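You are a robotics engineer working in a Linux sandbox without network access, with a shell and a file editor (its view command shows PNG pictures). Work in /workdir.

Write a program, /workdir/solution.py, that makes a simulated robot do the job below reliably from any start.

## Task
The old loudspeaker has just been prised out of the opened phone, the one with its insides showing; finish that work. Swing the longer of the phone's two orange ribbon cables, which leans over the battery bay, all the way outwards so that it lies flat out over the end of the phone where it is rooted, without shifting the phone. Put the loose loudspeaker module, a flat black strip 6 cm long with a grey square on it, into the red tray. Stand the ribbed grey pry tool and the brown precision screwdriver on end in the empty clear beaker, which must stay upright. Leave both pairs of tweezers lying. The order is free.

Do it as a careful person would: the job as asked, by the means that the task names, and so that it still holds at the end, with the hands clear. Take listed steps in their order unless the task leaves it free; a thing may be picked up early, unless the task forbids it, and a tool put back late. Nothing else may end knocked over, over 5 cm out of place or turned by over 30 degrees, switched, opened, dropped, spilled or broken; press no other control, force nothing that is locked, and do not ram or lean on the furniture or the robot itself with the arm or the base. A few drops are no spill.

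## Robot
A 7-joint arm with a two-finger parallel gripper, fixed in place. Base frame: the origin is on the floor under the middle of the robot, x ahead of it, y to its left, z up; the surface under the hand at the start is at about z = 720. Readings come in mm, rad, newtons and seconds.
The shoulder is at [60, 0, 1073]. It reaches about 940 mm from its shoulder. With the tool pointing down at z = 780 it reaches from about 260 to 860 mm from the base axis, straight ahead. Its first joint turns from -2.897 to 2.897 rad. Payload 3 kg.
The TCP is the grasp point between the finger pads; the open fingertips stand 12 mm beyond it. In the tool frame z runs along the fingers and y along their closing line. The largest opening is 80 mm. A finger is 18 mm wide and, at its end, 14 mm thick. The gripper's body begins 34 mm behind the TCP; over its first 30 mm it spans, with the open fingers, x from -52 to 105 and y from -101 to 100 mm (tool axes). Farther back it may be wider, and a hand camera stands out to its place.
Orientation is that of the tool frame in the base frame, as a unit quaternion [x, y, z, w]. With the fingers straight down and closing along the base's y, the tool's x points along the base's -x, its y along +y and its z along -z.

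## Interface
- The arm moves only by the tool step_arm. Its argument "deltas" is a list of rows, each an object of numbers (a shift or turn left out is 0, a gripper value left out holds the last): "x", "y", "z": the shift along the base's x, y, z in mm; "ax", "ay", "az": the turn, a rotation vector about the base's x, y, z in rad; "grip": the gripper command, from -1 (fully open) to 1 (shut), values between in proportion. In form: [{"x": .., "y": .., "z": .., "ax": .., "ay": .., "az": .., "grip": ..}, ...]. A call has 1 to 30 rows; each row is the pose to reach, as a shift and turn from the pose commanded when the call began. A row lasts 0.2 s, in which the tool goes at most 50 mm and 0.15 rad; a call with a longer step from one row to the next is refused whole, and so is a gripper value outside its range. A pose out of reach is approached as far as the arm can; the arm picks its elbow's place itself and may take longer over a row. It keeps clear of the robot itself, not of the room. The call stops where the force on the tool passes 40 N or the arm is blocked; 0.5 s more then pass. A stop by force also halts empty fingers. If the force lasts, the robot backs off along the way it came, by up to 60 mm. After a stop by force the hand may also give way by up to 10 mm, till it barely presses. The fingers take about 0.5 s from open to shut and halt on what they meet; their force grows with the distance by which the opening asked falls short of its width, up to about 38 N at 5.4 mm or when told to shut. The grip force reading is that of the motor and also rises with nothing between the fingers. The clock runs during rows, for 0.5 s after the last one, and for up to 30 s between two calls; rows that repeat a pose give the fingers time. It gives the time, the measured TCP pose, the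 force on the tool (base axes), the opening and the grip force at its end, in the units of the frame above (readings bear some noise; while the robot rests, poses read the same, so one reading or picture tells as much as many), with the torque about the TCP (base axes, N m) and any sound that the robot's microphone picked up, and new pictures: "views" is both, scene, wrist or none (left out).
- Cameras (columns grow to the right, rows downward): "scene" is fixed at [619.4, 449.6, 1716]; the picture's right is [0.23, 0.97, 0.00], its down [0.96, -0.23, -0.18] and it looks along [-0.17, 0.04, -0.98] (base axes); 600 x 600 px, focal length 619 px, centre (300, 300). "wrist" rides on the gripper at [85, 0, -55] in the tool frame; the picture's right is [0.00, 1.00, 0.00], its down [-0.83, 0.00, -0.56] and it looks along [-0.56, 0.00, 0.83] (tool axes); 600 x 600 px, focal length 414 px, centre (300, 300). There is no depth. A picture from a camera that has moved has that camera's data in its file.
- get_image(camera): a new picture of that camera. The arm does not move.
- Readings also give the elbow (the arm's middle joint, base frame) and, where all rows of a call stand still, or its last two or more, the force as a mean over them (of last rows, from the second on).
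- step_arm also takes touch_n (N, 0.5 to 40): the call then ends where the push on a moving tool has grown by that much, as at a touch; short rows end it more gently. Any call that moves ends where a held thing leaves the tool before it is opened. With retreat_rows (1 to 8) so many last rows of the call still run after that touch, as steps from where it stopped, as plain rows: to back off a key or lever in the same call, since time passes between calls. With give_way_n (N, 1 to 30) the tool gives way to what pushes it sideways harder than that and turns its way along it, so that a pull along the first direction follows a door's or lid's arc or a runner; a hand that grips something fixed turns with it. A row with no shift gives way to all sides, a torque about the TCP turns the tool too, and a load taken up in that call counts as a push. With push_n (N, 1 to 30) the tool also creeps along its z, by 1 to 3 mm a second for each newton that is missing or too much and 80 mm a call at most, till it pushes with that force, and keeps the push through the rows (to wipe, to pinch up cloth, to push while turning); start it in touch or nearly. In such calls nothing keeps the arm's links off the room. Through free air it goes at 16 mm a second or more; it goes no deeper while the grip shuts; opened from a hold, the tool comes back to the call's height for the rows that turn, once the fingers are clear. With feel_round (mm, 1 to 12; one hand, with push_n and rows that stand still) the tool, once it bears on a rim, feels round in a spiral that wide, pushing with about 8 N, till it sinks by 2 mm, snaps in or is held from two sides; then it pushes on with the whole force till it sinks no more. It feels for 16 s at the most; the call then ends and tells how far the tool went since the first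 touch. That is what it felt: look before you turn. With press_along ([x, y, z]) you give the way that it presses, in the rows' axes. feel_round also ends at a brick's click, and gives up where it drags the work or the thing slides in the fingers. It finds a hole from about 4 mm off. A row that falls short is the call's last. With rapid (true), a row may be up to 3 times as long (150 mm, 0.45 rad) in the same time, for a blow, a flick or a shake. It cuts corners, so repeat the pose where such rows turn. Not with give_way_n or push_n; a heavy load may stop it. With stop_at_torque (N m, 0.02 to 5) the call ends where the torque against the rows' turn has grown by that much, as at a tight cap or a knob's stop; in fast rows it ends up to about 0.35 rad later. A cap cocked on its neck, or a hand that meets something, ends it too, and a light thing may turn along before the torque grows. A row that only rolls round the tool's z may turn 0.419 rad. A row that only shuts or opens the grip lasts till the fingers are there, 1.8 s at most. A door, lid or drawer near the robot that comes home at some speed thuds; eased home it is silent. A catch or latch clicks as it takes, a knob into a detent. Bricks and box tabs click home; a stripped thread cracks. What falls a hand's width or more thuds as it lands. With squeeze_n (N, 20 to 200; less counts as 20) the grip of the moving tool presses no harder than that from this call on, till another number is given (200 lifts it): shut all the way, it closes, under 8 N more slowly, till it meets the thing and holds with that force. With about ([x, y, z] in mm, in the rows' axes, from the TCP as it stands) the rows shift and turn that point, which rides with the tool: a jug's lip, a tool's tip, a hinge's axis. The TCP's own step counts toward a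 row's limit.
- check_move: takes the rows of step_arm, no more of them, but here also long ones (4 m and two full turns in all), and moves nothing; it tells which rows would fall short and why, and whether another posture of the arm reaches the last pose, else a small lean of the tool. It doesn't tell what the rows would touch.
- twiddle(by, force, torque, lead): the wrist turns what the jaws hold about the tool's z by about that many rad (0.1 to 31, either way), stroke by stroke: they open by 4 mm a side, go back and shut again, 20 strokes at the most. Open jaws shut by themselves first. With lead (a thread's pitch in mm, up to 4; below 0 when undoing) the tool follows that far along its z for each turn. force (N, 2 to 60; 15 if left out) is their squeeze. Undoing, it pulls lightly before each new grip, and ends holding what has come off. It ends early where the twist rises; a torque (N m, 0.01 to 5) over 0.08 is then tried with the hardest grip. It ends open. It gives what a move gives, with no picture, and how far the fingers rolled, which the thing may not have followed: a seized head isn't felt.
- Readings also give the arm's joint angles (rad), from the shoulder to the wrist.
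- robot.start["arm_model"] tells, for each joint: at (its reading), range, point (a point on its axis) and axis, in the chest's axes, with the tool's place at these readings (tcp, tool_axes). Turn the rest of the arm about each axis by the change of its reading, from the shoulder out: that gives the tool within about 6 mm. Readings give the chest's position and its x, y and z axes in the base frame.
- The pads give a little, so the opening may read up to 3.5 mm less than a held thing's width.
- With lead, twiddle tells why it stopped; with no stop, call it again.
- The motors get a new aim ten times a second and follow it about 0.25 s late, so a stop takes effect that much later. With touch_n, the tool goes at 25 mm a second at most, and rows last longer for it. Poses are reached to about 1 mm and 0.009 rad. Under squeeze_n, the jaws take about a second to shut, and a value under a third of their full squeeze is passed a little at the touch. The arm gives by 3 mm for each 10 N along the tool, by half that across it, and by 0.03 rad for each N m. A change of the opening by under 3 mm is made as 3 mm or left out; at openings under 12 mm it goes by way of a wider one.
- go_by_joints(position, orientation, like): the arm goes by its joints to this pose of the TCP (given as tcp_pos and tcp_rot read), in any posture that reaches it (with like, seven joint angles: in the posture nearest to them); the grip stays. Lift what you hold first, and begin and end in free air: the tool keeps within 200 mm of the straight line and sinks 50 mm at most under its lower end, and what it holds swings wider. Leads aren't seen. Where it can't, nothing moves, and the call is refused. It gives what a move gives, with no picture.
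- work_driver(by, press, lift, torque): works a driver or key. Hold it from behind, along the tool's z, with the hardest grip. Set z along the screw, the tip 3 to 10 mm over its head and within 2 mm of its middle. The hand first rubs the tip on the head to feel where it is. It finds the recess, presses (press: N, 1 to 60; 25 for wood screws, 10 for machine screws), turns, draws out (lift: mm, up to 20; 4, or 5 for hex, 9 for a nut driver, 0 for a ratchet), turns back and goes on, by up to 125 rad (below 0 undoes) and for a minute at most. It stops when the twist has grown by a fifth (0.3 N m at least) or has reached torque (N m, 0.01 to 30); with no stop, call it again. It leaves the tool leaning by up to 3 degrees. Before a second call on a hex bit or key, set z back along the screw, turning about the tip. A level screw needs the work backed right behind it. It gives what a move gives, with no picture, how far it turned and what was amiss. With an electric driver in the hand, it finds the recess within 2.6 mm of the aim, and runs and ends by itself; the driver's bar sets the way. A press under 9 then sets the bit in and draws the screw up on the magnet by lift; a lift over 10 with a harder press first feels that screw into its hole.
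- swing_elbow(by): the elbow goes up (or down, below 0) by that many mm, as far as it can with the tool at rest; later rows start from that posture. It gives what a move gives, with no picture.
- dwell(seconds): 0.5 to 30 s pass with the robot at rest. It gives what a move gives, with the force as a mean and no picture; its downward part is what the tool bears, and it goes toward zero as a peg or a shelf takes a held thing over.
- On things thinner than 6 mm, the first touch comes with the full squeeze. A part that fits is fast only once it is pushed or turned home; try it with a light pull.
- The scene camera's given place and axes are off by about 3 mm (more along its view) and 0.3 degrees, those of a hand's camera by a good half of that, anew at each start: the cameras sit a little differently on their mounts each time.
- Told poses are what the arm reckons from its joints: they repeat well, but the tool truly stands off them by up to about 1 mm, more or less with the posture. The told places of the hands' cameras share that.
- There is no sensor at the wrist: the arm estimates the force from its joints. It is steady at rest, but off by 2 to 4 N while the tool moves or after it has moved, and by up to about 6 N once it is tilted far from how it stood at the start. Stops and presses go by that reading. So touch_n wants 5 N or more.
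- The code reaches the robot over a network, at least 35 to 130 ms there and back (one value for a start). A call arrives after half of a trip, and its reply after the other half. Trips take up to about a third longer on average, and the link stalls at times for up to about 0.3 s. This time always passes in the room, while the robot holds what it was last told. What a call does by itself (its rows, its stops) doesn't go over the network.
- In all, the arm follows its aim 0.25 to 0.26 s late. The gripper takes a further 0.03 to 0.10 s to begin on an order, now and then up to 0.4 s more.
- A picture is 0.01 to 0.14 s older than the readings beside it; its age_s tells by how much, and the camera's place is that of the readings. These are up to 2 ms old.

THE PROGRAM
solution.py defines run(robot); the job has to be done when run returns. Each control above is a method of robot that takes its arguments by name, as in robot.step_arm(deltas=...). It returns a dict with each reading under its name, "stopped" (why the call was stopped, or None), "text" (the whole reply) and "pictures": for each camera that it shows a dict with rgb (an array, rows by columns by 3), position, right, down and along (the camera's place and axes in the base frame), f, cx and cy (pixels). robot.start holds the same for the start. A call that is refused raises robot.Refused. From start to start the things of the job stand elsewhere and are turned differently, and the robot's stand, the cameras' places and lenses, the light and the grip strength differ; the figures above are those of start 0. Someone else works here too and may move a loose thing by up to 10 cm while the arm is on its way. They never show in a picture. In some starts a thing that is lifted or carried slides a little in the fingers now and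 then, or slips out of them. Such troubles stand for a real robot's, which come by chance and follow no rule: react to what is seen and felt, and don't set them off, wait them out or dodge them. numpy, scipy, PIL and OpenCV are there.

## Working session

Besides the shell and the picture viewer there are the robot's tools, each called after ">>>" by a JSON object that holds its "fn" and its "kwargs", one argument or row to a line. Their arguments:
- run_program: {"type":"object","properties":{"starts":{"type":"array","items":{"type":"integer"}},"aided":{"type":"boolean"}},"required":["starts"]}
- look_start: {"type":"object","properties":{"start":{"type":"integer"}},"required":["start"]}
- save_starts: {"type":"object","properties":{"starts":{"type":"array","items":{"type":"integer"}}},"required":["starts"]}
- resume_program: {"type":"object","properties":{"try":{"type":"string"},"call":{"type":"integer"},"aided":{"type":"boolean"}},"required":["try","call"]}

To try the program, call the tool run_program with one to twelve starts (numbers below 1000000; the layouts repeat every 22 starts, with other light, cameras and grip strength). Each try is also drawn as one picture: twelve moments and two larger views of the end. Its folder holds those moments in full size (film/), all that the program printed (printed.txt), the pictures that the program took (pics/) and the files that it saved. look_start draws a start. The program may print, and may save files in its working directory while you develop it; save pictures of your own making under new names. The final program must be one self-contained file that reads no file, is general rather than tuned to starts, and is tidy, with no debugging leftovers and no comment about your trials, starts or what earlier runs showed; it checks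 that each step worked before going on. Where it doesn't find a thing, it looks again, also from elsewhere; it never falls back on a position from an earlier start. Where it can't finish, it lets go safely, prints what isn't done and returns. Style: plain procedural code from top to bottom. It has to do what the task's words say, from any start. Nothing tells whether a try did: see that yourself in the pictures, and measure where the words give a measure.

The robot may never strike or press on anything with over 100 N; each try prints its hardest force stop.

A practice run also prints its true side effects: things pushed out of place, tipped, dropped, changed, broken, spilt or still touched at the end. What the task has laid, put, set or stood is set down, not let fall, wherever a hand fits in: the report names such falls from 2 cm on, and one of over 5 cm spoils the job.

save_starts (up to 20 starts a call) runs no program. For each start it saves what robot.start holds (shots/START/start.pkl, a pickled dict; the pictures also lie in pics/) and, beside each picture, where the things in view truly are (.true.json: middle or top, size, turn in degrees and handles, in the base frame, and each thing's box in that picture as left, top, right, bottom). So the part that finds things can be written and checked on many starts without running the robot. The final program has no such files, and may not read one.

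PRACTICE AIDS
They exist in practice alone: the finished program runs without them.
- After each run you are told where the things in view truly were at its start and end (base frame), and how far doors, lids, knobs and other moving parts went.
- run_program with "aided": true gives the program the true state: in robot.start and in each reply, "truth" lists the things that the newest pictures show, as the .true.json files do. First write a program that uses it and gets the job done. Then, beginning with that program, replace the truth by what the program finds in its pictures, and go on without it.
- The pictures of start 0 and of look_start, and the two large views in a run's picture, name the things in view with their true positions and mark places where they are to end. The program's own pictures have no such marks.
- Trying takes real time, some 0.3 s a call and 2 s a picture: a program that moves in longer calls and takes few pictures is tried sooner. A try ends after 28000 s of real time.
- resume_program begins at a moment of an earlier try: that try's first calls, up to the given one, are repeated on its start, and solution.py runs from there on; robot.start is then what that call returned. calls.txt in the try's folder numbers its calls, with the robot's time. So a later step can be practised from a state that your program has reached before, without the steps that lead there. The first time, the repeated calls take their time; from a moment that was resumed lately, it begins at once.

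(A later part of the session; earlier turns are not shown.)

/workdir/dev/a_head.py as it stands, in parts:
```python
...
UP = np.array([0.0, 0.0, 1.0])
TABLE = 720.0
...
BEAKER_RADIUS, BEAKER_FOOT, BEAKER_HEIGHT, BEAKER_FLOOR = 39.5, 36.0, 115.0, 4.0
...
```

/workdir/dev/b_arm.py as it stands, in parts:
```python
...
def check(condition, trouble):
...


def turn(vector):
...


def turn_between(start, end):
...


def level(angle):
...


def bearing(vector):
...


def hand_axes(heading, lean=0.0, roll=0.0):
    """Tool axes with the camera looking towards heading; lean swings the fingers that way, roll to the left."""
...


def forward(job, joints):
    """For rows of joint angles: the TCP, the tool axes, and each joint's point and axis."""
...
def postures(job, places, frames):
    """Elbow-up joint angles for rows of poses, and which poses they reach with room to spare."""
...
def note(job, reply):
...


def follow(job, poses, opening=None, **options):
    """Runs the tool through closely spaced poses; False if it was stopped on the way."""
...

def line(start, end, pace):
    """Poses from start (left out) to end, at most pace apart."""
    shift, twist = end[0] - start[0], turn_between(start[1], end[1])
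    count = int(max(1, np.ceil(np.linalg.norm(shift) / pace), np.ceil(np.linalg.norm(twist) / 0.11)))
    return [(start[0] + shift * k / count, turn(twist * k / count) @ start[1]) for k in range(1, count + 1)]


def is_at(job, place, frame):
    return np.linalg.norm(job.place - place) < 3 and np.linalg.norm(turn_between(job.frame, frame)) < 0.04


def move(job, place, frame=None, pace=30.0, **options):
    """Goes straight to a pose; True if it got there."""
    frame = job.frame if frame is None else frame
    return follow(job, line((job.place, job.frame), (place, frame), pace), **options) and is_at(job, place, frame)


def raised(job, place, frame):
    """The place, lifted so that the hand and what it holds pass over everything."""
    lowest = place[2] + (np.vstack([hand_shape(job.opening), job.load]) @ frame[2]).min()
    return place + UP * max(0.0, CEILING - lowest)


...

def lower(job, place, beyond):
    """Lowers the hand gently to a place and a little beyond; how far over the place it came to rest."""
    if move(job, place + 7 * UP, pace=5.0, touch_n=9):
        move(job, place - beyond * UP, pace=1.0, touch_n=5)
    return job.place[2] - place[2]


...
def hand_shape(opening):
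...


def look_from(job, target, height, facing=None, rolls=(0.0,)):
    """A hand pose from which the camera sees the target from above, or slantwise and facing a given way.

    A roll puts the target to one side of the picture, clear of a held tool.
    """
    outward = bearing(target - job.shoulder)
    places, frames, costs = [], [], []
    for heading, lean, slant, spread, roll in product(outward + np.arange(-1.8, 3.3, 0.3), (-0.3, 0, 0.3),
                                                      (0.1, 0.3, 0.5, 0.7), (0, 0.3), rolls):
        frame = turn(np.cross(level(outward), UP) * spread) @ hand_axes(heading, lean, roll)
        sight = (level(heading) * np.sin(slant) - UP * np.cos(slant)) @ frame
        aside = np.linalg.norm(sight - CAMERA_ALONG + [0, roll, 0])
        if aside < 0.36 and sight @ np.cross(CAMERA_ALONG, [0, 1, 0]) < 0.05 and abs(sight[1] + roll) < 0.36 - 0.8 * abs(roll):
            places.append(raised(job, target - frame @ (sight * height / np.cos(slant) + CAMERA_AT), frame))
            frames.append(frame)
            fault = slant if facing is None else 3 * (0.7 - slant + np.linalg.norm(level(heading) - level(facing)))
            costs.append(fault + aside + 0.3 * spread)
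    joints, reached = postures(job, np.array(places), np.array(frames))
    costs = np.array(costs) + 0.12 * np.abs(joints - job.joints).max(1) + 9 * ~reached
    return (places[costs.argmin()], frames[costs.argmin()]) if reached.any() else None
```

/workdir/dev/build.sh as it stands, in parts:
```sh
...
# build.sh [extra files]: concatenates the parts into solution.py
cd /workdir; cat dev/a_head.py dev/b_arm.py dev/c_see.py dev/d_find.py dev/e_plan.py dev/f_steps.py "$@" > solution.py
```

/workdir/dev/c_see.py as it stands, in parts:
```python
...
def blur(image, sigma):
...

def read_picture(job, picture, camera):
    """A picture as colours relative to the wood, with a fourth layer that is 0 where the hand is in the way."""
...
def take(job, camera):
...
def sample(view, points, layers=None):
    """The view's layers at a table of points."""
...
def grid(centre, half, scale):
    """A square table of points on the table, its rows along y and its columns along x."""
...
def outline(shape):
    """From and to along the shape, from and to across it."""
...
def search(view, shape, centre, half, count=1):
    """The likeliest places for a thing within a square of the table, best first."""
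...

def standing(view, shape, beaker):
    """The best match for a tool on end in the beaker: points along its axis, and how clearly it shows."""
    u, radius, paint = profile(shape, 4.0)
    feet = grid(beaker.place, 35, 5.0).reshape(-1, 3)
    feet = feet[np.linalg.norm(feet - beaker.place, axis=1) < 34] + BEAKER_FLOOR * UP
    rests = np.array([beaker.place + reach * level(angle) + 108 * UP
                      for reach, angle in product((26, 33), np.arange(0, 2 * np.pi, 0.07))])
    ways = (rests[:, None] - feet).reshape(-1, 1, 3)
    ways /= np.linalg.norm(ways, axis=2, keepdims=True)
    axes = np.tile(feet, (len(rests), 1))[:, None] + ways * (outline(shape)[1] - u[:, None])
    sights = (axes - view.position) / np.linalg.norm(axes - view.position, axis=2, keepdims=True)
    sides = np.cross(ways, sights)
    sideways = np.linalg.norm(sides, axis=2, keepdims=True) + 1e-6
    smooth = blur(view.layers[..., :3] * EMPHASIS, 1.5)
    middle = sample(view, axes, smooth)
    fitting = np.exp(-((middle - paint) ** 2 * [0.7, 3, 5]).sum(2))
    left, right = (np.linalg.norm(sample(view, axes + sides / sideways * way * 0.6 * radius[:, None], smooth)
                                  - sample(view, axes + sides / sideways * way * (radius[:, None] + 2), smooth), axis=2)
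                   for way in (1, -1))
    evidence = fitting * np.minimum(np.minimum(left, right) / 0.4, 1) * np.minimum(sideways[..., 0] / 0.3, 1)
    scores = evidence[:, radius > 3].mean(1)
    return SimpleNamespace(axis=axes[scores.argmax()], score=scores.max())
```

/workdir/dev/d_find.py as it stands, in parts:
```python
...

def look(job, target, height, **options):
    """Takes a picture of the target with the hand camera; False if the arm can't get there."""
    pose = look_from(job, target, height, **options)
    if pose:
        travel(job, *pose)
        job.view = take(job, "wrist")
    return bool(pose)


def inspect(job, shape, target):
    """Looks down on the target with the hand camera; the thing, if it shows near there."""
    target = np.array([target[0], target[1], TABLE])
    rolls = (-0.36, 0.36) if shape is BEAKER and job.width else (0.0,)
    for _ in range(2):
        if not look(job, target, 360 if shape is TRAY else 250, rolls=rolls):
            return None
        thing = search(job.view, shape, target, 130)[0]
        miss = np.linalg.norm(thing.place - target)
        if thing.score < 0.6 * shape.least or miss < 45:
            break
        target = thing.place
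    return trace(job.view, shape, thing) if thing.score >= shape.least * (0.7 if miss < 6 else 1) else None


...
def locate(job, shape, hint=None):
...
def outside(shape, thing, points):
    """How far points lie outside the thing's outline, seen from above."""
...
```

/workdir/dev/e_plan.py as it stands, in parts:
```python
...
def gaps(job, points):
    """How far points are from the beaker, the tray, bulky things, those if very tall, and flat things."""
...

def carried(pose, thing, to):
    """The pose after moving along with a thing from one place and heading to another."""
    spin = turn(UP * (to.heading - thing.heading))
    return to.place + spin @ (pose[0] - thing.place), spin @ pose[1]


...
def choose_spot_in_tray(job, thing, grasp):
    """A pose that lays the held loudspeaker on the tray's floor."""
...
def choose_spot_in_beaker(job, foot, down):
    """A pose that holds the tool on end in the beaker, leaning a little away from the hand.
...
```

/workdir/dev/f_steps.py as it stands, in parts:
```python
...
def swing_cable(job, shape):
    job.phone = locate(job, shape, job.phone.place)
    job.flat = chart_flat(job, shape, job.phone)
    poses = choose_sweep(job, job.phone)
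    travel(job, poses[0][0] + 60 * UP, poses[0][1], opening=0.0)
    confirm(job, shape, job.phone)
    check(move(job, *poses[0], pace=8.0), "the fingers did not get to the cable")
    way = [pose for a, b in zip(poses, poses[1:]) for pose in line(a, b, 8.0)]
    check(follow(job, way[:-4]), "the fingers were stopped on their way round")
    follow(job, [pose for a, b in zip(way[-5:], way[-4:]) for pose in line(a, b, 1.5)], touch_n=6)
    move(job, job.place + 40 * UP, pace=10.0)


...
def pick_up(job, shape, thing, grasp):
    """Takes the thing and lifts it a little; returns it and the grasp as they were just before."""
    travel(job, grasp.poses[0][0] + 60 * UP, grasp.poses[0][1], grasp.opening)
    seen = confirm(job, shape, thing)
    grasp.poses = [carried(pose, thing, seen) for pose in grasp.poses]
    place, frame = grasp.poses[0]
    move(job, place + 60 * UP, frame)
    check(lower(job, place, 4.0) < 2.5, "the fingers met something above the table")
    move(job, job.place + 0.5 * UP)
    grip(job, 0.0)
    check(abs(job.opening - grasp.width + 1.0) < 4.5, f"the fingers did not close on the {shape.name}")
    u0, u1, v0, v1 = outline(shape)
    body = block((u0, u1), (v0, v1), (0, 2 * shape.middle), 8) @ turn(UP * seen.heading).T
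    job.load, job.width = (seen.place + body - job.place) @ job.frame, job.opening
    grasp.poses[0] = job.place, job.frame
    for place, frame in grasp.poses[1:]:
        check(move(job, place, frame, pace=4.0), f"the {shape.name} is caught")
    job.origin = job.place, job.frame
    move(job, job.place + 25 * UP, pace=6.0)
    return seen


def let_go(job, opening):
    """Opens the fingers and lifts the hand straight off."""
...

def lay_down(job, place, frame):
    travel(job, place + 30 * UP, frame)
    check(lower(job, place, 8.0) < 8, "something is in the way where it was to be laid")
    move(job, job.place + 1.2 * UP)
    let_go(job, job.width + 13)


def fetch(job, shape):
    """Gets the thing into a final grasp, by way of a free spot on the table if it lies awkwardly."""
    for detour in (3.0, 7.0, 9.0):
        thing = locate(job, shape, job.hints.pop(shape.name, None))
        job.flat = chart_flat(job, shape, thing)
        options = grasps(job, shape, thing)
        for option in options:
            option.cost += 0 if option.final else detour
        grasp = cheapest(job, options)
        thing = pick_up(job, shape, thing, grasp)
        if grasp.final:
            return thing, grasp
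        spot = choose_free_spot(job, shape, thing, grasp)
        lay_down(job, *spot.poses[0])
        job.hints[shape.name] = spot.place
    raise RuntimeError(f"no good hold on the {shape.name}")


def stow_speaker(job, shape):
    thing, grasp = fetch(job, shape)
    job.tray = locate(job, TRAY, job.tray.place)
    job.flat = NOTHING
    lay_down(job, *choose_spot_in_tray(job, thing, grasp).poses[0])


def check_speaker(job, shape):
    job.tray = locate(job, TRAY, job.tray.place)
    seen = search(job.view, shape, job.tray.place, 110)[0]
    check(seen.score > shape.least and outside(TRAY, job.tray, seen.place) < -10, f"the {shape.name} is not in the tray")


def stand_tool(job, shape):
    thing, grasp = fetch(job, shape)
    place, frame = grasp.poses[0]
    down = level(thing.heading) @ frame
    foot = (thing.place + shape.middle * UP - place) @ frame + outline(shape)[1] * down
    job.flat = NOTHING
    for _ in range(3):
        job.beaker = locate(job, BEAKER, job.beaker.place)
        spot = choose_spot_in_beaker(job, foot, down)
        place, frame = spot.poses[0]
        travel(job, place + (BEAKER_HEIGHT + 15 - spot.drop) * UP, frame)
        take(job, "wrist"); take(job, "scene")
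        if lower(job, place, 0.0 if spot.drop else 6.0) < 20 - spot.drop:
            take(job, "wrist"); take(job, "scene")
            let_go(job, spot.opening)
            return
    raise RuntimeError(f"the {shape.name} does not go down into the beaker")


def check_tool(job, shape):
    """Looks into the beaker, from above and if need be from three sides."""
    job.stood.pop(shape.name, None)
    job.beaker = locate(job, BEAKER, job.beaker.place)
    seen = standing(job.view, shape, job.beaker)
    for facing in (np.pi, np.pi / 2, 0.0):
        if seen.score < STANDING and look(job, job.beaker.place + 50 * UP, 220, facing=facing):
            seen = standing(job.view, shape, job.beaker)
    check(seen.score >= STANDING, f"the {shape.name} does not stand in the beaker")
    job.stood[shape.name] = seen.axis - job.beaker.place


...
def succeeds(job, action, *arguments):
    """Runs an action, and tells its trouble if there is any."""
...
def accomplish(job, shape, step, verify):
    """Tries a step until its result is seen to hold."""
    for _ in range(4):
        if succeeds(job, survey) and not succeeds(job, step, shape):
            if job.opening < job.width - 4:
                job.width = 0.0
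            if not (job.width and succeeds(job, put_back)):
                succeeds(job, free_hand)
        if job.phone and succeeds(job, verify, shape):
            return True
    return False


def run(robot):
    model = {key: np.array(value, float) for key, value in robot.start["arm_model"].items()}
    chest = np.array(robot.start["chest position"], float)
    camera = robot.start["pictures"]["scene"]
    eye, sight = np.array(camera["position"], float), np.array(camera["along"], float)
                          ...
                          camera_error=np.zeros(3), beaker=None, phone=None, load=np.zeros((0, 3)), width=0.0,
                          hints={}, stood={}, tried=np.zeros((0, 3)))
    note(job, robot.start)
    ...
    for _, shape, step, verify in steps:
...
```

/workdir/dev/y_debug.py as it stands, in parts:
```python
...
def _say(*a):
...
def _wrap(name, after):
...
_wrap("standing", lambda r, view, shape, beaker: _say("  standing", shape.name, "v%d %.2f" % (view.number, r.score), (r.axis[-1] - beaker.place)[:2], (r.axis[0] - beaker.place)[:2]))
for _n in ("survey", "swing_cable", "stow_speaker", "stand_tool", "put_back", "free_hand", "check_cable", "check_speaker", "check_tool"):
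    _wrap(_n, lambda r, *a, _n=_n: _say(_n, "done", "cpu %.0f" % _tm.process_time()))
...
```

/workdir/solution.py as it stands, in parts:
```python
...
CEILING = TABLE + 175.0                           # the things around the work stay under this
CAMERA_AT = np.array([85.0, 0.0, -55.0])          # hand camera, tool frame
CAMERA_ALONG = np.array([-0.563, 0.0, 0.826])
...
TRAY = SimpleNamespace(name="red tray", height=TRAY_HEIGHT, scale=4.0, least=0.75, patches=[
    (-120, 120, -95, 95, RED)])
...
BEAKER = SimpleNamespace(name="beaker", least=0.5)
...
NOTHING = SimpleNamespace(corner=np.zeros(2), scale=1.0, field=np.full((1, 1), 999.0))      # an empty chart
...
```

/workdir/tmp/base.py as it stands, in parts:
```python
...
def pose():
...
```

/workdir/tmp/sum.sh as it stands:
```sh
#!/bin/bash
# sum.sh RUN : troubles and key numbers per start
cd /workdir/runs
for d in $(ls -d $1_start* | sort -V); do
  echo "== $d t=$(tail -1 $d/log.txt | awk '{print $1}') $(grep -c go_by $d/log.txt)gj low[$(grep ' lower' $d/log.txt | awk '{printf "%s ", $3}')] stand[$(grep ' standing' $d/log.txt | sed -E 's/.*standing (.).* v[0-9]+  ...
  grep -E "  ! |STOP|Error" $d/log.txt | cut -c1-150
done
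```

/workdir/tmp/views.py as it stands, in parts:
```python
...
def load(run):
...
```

View /workdir/tmp/a.png

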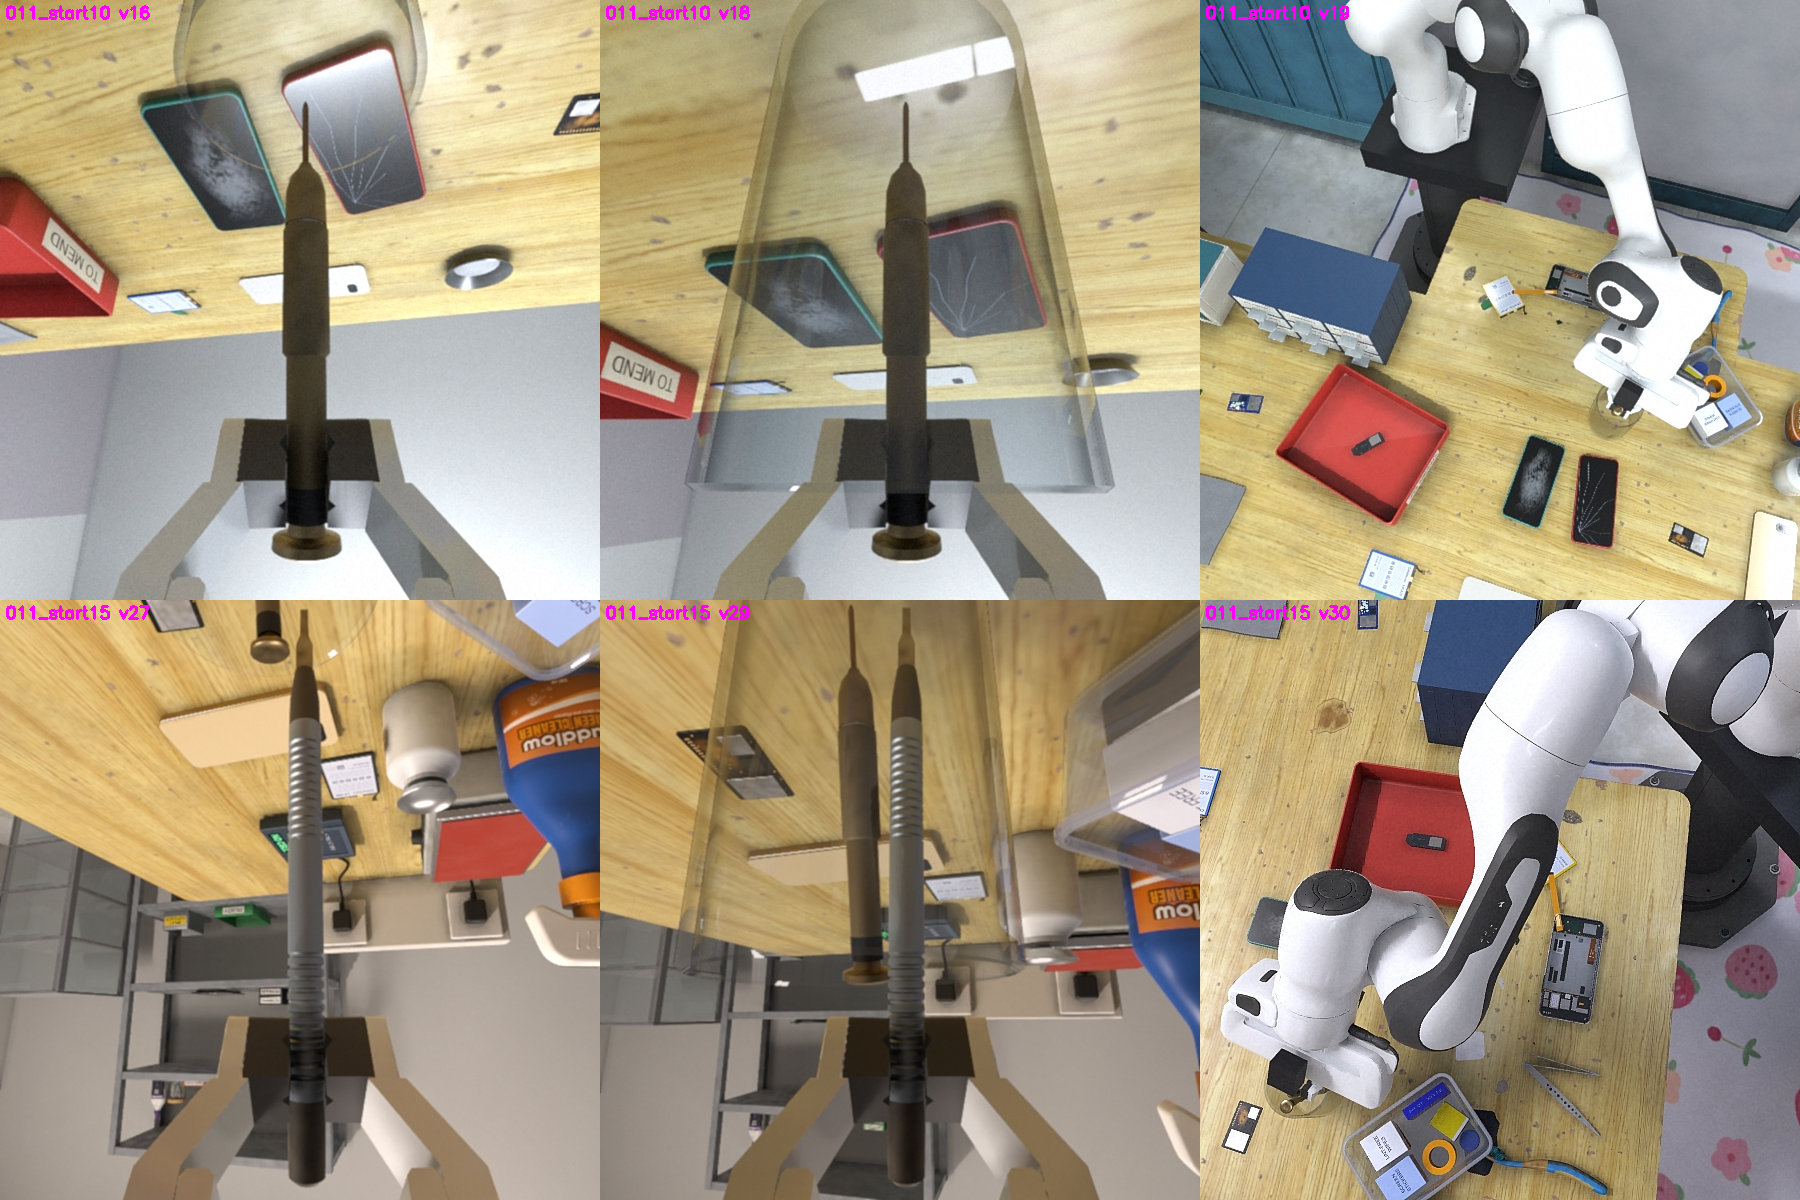

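```bash
cd /workdir
cat > tmp/slide.py <<'EOF'
import sys,glob,pickle,numpy as np
np.set_printoptions(precision=1,suppress=True)
N={59:"old loudspeaker module",117:"precision screwdriver",158:"ribbed pry tool"}
for run in sorted(sum([glob.glob(f'runs/{p}_start*') for p in sys.argv[1:]],[])):
    V=pickle.load(open(run+'/views.pkl','rb')); out=[]
    for i,v in enumerate(V):
        if len(v['load']) and v['camera']=='wrist':
            L=v['load']; c=L.mean(0); u,s,vt=np.linalg.svd(L-c); ax=vt[0]; n=np.ptp(L@ax)
            name=N[min(N,key=lambda k:abs(k-n))]
            t=[t for t in v['truth'] or [] if t['name']==name]
            if not t: continue
            p=(np.array(t[0]['centre'])-v['place'])@v['frame']-c
            if ax[0]<0: ax=-ax
            nrm=np.cross(ax,[0,1,0])
            out.append('%s(%.0f,%.0f)'%(name.split()[1][0],p@ax,p@nrm))
    print(run[5:],' '.join(out))
EOF
python3 tmp/slide.py 010 011
```

```text
010_start3 l(-1,-0) s(4,1) p(0,0)
010_start4 l(-1,-1) s(4,0) p(-1,0)
010_start5 l(-2,2) s(6,1) p(1,0)
010_start6 l(-0,-0) s(3,1) p(0,0)
010_start7 l(-1,-1) s(3,0) p(1,0)
010_start8 l(-2,-1) s(3,4) p(-2,7)
011_start10 l(-1,-1) s(3,1) s(4,2) s(3,2) p(-1,0) p(-0,1) p(-1,1)
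011_start11 l(-3,-1) s(3,1) s(2,1) s(2,1) p(-1,1) p(-0,1) p(-1,1)
011_start12 l(0,-2) s(4,1) s(3,1) s(3,1) p(-0,-1) p(1,1) p(1,1)
011_start13 l(-1,-1) s(5,1) s(6,1) s(6,1) p(3,-1) p(1,-0) p(1,-1)
011_start14 l(1,0) s(5,1) s(4,1) s(5,1) p(-1,-1) p(-2,0) p(-2,-1)
011_start15 l(-0,-0) s(3,3) s(5,2) s(4,1) p(-0,0) p(1,-1) p(1,-2)
011_start16 l(-0,-1) s(3,1) s(3,0) s(3,0) p(0,0) p(0,-0) p(-0,-1)
011_start17 l(-1,-1) s(3,1) s(2,1) s(3,2) p(-0,4) p(-1,4) p(0,4)
011_start18 l(-1,-1) s(5,2) s(5,0) s(6,0) p(1,-0) p(1,-1) p(1,-1)
011_start9 s(5,0) s(4,1) s(4,0) p(1,-0) p(1,0) p(-0,0)
```

```bash
cd /workdir && cat > tmp/walls.py <<'EOF'
import sys,glob,numpy as np
sys.path.insert(0,'tmp'); sys.path.insert(0,'.')
from views import load
src=''.join(open(f'dev/{n}.py').read() for n in 'a_head b_arm c_see d_find e_plan f_steps'.split())
exec(src)
def beaker_walls(view, places, gap=1.2):
    heights = np.arange(12, BEAKER_HEIGHT - 2, 2.0)
    radii = np.interp(heights, (0, BEAKER_HEIGHT), (BEAKER_FOOT, BEAKER_RADIUS))
    towards = view.position - places
    facing = np.arctan2(towards[:, 1:2], towards[:, :1])
    spread = np.arccos(np.minimum(BEAKER_RADIUS / np.hypot(towards[:, :1], towards[:, 1:2]), 1))
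    smooth = blur(view.layers, 1.5)
    scores = []
    for angle in (facing - spread, facing + spread):
        outward = np.dstack([np.cos(angle), np.sin(angle), 0 * angle])
        inner, outer = (sample(view, places[:, None] + outward * (radii[:, None] + side) + UP * heights[:, None], smooth) for side in (-gap, gap))
        seen = (inner[..., 3] > 0.99) & (outer[..., 3] > 0.99)
        step = np.clip((outer[..., 0] - inner[..., 0]) / 0.06, -1, 1)
        scores.append((step * seen).sum(1) / np.maximum(seen.sum(1), 15))
    return np.minimum(*scores)
if __name__=='__main__':
  for run in sorted(glob.glob(f'runs/{sys.argv[1]}_start*')):
    r=run.split('/')[1]; V=load(r); out=[]
    ids=[i-1 for i,v in enumerate(V) if len(v['load']) and v['camera']=='scene'][1::2]
    for i in ids:
        v=V[i]; job=SimpleNamespace(**v); view=read_picture(job,v['pic'],'wrist')
        b=[t for t in (v['truth']+V[i+1]['truth']+V[i-3]['truth']) if t['name']=='clear water beaker'][0]
        c=np.array([*b['centre'][:2],TABLE])
        g=grid(c,8,0.5).reshape(-1,3); s=beaker_walls(view,g)
        neg=[beaker_walls(view,g+35*level(a)).max() for a in np.arange(0,6.2,0.785)]
        out.append('%.2f %s neg %.2f'%(s.max(),(g[s.argmax()]-c)[:2],max(neg)))
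    print(r,' | '.join(out))
EOF
python3 tmp/walls.py 011
```

```text
011_start10 0.79 [-2.   1.5] neg 0.22 | 0.90 [ 0.5 -0.5] neg 0.31
011_start11 0.72 [ 0.  -1.5] neg 0.35 | 0.57 [ 1.5 -1. ] neg 0.50
011_start12 0.76 [1.5 1. ] neg 0.16 | 0.69 [ 3.  -0.5] neg 0.11
011_start13 0.59 [-1.  -0.5] neg 0.46 | 0.60 [-2.5 -1. ] neg 0.41
011_start14 0.77 [ 0.5 -1. ] neg 0.44 | 0.75 [ 1.5 -2. ] neg 0.25
011_start15 0.75 [3.5 2.5] neg 0.21 | 0.86 [2.5 1.5] neg 0.57
011_start16 0.72 [-1.5  0.5] neg 0.30 | 0.60 [-2.5  1. ] neg 0.17
011_start17 0.86 [0. 5.] neg 0.46 | 0.58 [-1.5 -2.5] neg 0.50
011_start18 0.75 [2. 4.] neg 0.20 | 0.50 [ 0.5 -1.5] neg 0.38
011_start9 0.96 [-0.5 -5. ] neg 0.22 | 0.56 [-2.5 -1.5] neg 0.35
```

```bash
cd /workdir && python3 - <<'EOF'
def sub(path, old, new):
    s=open(path).read(); assert s.count(old)==1,(path,old,s.count(old)); open(path,'w').write(s.replace(old,new))
def cut(path, a, b, new):
    s=open(path).read(); i=s.index(a); j=s.index(b,i) if b else len(s); open(path,'w').write(s[:i]+new+s[j:])

cut('dev/b_arm.py','def raised(','def lower(','''def raised(job, place, frame, ceiling=CEILING):
    """The place, lifted so that the hand and what it holds are nowhere lower than the ceiling."""
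    lowest = place[2] + (np.vstack([hand_shape(job.opening), job.load]) @ frame[2]).min()
    return place + UP * max(0.0, ceiling - lowest)


def route(job, place, frame, ceiling):
    """Poses from above the hand to above a pose, the way the joints would go, and the joint angles at the end."""
    above = raised(job, place, frame, ceiling)
    goal = postures(job, above[None], frame[None])[0][0]
    count = int(np.abs(goal - job.joints).max() / 0.2) + 2
    between = list(zip(*forward(job, np.linspace(job.joints, goal, count))[:2]))[1:-1]
    stations = [(raised(job, *pose, ceiling), pose[1]) for pose in [(job.place, job.frame), *between, (place, frame)]]
    return stations[:1] + path(stations, 24.0 if job.width else 38.0), goal


def travel(job, place, frame, opening=None, ceiling=CEILING):
    """Goes up, over the bench and gently down to a pose."""
    start = raised(job, job.place, job.frame, ceiling)
    if start[2] > job.place[2] + 2:
        move(job, start)
        check(job.place[2] > start[2] - 20, "the hand could not rise")
    way, goal = route(job, place, frame, ceiling)
    follow(job, path([(job.place, job.frame), way[1]], 38.0) + way[2:], opening)
    if not is_at(job, *way[-1]) or np.abs(job.joints - goal).max() > 0.7:
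        move(job, raised(job, job.place, job.frame) + 40 * UP)
        note(job, job.robot.go_by_joints(position=(raised(job, place, frame) + 40 * UP).tolist(), like=goal.tolist(),
                                         orientation=Rotation.from_matrix(frame).as_quat().tolist()))
    check(is_at(job, place, frame) or move(job, place, frame, pace=5.0, touch_n=12), "the hand did not get to its place")


''')
cut('dev/b_arm.py','def line(','def is_at(','''def path(stations, pace):
    """Poses along straight lines through the stations, the first left out, at most pace apart."""
    poses = []
    for start, end in zip(stations, stations[1:]):
        shift, twist = end[0] - start[0], turn_between(start[1], end[1])
        count = int(max(1, np.ceil(np.linalg.norm(shift) / pace), np.ceil(np.linalg.norm(twist) / 0.11)))
        poses += [(start[0] + shift * k / count, turn(twist * k / count) @ start[1]) for k in range(1, count + 1)]
    return poses


''')
sub('dev/b_arm.py','follow(job, line((job.place, job.frame), (place, frame), pace), **options)','follow(job, path([(job.place, job.frame), (place, frame)], pace), **options)')
sub('dev/f_steps.py','way = [pose for a, b in zip(poses, poses[1:]) for pose in line(a, b, 8.0)]','way = path(poses, 8.0)')
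sub('dev/f_steps.py','follow(job, [pose for a, b in zip(way[-5:], way[-4:]) for pose in line(a, b, 1.5)], touch_n=6)','follow(job, path(way[-5:], 1.5), touch_n=6)')
cut('dev/b_arm.py','def look_from(',None,'''def look_from(job, target, height, facing):
    """A hand pose from which the camera sees the target from above, or slantwise if it is to face a given way."""
    outward = bearing(target - job.shoulder)
    places, frames, costs = [], [], []
    for heading, lean, slant, spread in product(outward + np.arange(-1.8, 3.3, 0.3), (-0.3, 0, 0.3),
                                                (0.1, 0.3, 0.5, 0.7), (0, 0.3)):
        frame = turn(np.cross(level(outward), UP) * spread) @ hand_axes(heading, lean)
        sight = (level(heading) * np.sin(slant) - UP * np.cos(slant)) @ frame
        aside = np.linalg.norm(sight - CAMERA_ALONG)
        if aside < 0.36 and sight @ np.cross(CAMERA_ALONG, [0, 1, 0]) < 0.05:
            places.append(raised(job, target - frame @ (sight * height / np.cos(slant) + CAMERA_AT), frame))
            frames.append(frame)
            fault = slant if facing is None else 3 * (0.7 - slant + np.linalg.norm(level(heading) - level(facing)))
            costs.append(fault + aside + 0.3 * spread)
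    joints, reached = postures(job, np.array(places), np.array(frames))
    costs = np.array(costs) + 0.12 * np.abs(joints - job.joints).max(1) + 9 * ~reached
    return (places[costs.argmin()], frames[costs.argmin()]) if reached.any() else None
''')
sub('dev/d_find.py','def look(job, target, height, **options):','def look(job, target, height, facing=None):')
sub('dev/d_find.py','look_from(job, target, height, **options)','look_from(job, target, height, facing)')
sub('dev/d_find.py','''    rolls = (-0.36, 0.36) if shape is BEAKER and job.width else (0.0,)
''','')
sub('dev/d_find.py','250, rolls=rolls):','250):')

sub('dev/c_see.py','def standing(','''def walls_show(view, beaker):
    """From beside the beaker: how clearly both its walls show about where they should be, up to 1."""
    places = grid(beaker.place, 8, 0.5).reshape(-1, 1, 3)
    heights = np.arange(12, BEAKER_HEIGHT - 2, 2.0)[:, None]
    radii = np.interp(heights, (0, BEAKER_HEIGHT), (BEAKER_FOOT, BEAKER_RADIUS))
    x, y, _ = np.moveaxis(view.position - places, 2, 0)
    smooth = blur(view.layers, 1.5)
    scores = []
    for side in (-1, 1):
        angle = np.arctan2(y, x) + side * np.arccos(np.minimum(BEAKER_RADIUS / np.hypot(x, y), 1))
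        outward = np.dstack([np.cos(angle), np.sin(angle), 0 * angle])
        inner, outer = (sample(view, places + outward * (radii + gap) + UP * heights, smooth) for gap in (-1.2, 1.2))
        seen = (inner[..., 3] > 0.99) & (outer[..., 3] > 0.99) & (outer[..., 0] > -0.7)
        step = np.clip((outer[..., 0] - inner[..., 0]) / 0.06, -1, 1)
        scores.append((step * seen).sum(1) / np.maximum(seen.sum(1), 15))
    return np.minimum(*scores).max()


def standing(''')

sub('dev/e_plan.py','def carried(','''def choose_ceiling(job, place, frame):
    """The least height at which the held thing can be carried to a pose."""
    points = np.vstack([hand_shape(job.opening), job.load])
    for ceiling in (TABLE + 35, TABLE + 70):
        way = route(job, place, frame, ceiling)[0]
        least = gaps(job, np.array([pose[0] + points @ pose[1].T for pose in way])).min(1)
        if (least.min(0) > (40, 25, 25, min(0, least[0, 3] - 15), 15)).all():
            return ceiling
    return CEILING


def carried(''')

sub('dev/f_steps.py','check(lower(job, place, 4.0) < 2.5, "the','check(lower(job, place, 4.0) < 2.5 + 4 * job.attempt, "the')
sub('dev/f_steps.py','''def lay_down(job, place, frame):
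    travel(job, place + 30 * UP, frame)''','''def lay_down(job, place, frame, ceiling=CEILING):
    travel(job, place + 30 * UP, frame, ceiling=ceiling)''')
sub('dev/f_steps.py','lay_down(job, *spot.poses[0])','lay_down(job, *spot.poses[0], choose_ceiling(job, *spot.poses[0]))')
cut('dev/f_steps.py','def stow_speaker','def check_tool','''def stow_speaker(job, shape):
    job.tray = locate(job, TRAY, job.tray.place)
    job.set_down = False
    thing, grasp = fetch(job, shape)
    job.flat = NOTHING
    lay_down(job, *choose_spot_in_tray(job, thing, grasp).poses[0])
    job.set_down = True


def check_speaker(job, shape):
    check(job.set_down, f"the {shape.name} has not been set down")
    job.tray = locate(job, TRAY, job.tray.place)
    seen = search(job.view, shape, job.tray.place, 110)[0]
    check(seen.score > shape.least and outside(TRAY, job.tray, seen.place) < -10, f"the {shape.name} is not in the tray")


def stand_tool(job, shape):
    thing, grasp = fetch(job, shape)
    place, frame = grasp.poses[0]
    down = level(thing.heading) @ frame
    foot = (thing.place + shape.middle * UP - place) @ frame + outline(shape)[1] * down
    job.flat = NOTHING
    spot = choose_spot_in_beaker(job, foot, down)
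    place, frame = spot.poses[0]
    travel(job, place + 45 * UP, frame)
    shown = walls_show(take(job, "wrist"), job.beaker) > 0.3
    if not shown and np.linalg.norm(job.beaker.place - job.doubted) > 6:
        job.doubted = job.beaker.place
        raise RuntimeError("the beaker does not show around the tool")
    check(lower(job, place, 0.0 if spot.drop else 6.0) < 20 - spot.drop, f"the {shape.name} does not go down into the beaker")
    let_go(job, spot.opening)


''')
sub('dev/f_steps.py','''    for _ in range(4):
        if succeeds(job, survey)''','''    for job.attempt in range(4):
        if succeeds(job, survey)''')
sub('dev/f_steps.py','hints={}, stood={}, tried=np.zeros((0, 3)))','hints={}, stood={}, tried=np.zeros((0, 3)), doubted=np.zeros(3), set_down=False)')
sub('dev/y_debug.py','for _n in ("survey"','''_wrap("walls_show", lambda r, view, beaker: _say("  walls v%d %.2f" % (view.number, r)))
_wrap("choose_ceiling", lambda r, *a: _say("  ceiling %d" % (r - TABLE)))
for _n in ("survey"''')
EOF
sed -i 's|cab\[|ceil[$(grep "  ceiling" $d/log.txt \| awk '"'"'{printf "%s ", $3}'"'"')] walls[$(grep "  walls" $d/log.txt \| awk '"'"'{printf "%s ", $4}'"'"')] cab[|' tmp/sum.sh; cat tmp/sum.sh | tail -4; dev/build.sh dev/y_debug.py && python3 -c "import solution" && rm -f log.txt; python3 -m pyflakes solution.py 2>/dev/null | head
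```

```text
for d in $(ls -d $1_start* | sort -V); do
  echo "== $d t=$(tail -1 $d/log.txt | awk '{print $1}') $(grep -c go_by $d/log.txt)gj low[$(grep ' lower' $d/log.txt | awk '{printf "%s ", $3}')] stand[$(grep ' standing' $d/log.txt | sed -E 's/.*standing (.).* v[0-9]+ ([0-9.]+).*/\1\2/' | tr '\n' ' ')] ceil[$(grep "  ceiling" $d/log.txt | awk '{printf "%s ", $3}')] walls[$(grep "  walls" $d/log.txt | awk '{printf "%s ", $4}')] cab[$(grep '  cable' $d/log.txt | awk '{printf "%s/%s ", $3,$5}')] $(grep -h -E 'All done|Not done' $d/printed.txt)"
  grep -E "  ! |STOP|Error" $d/log.txt | cut -c1-150
done
```

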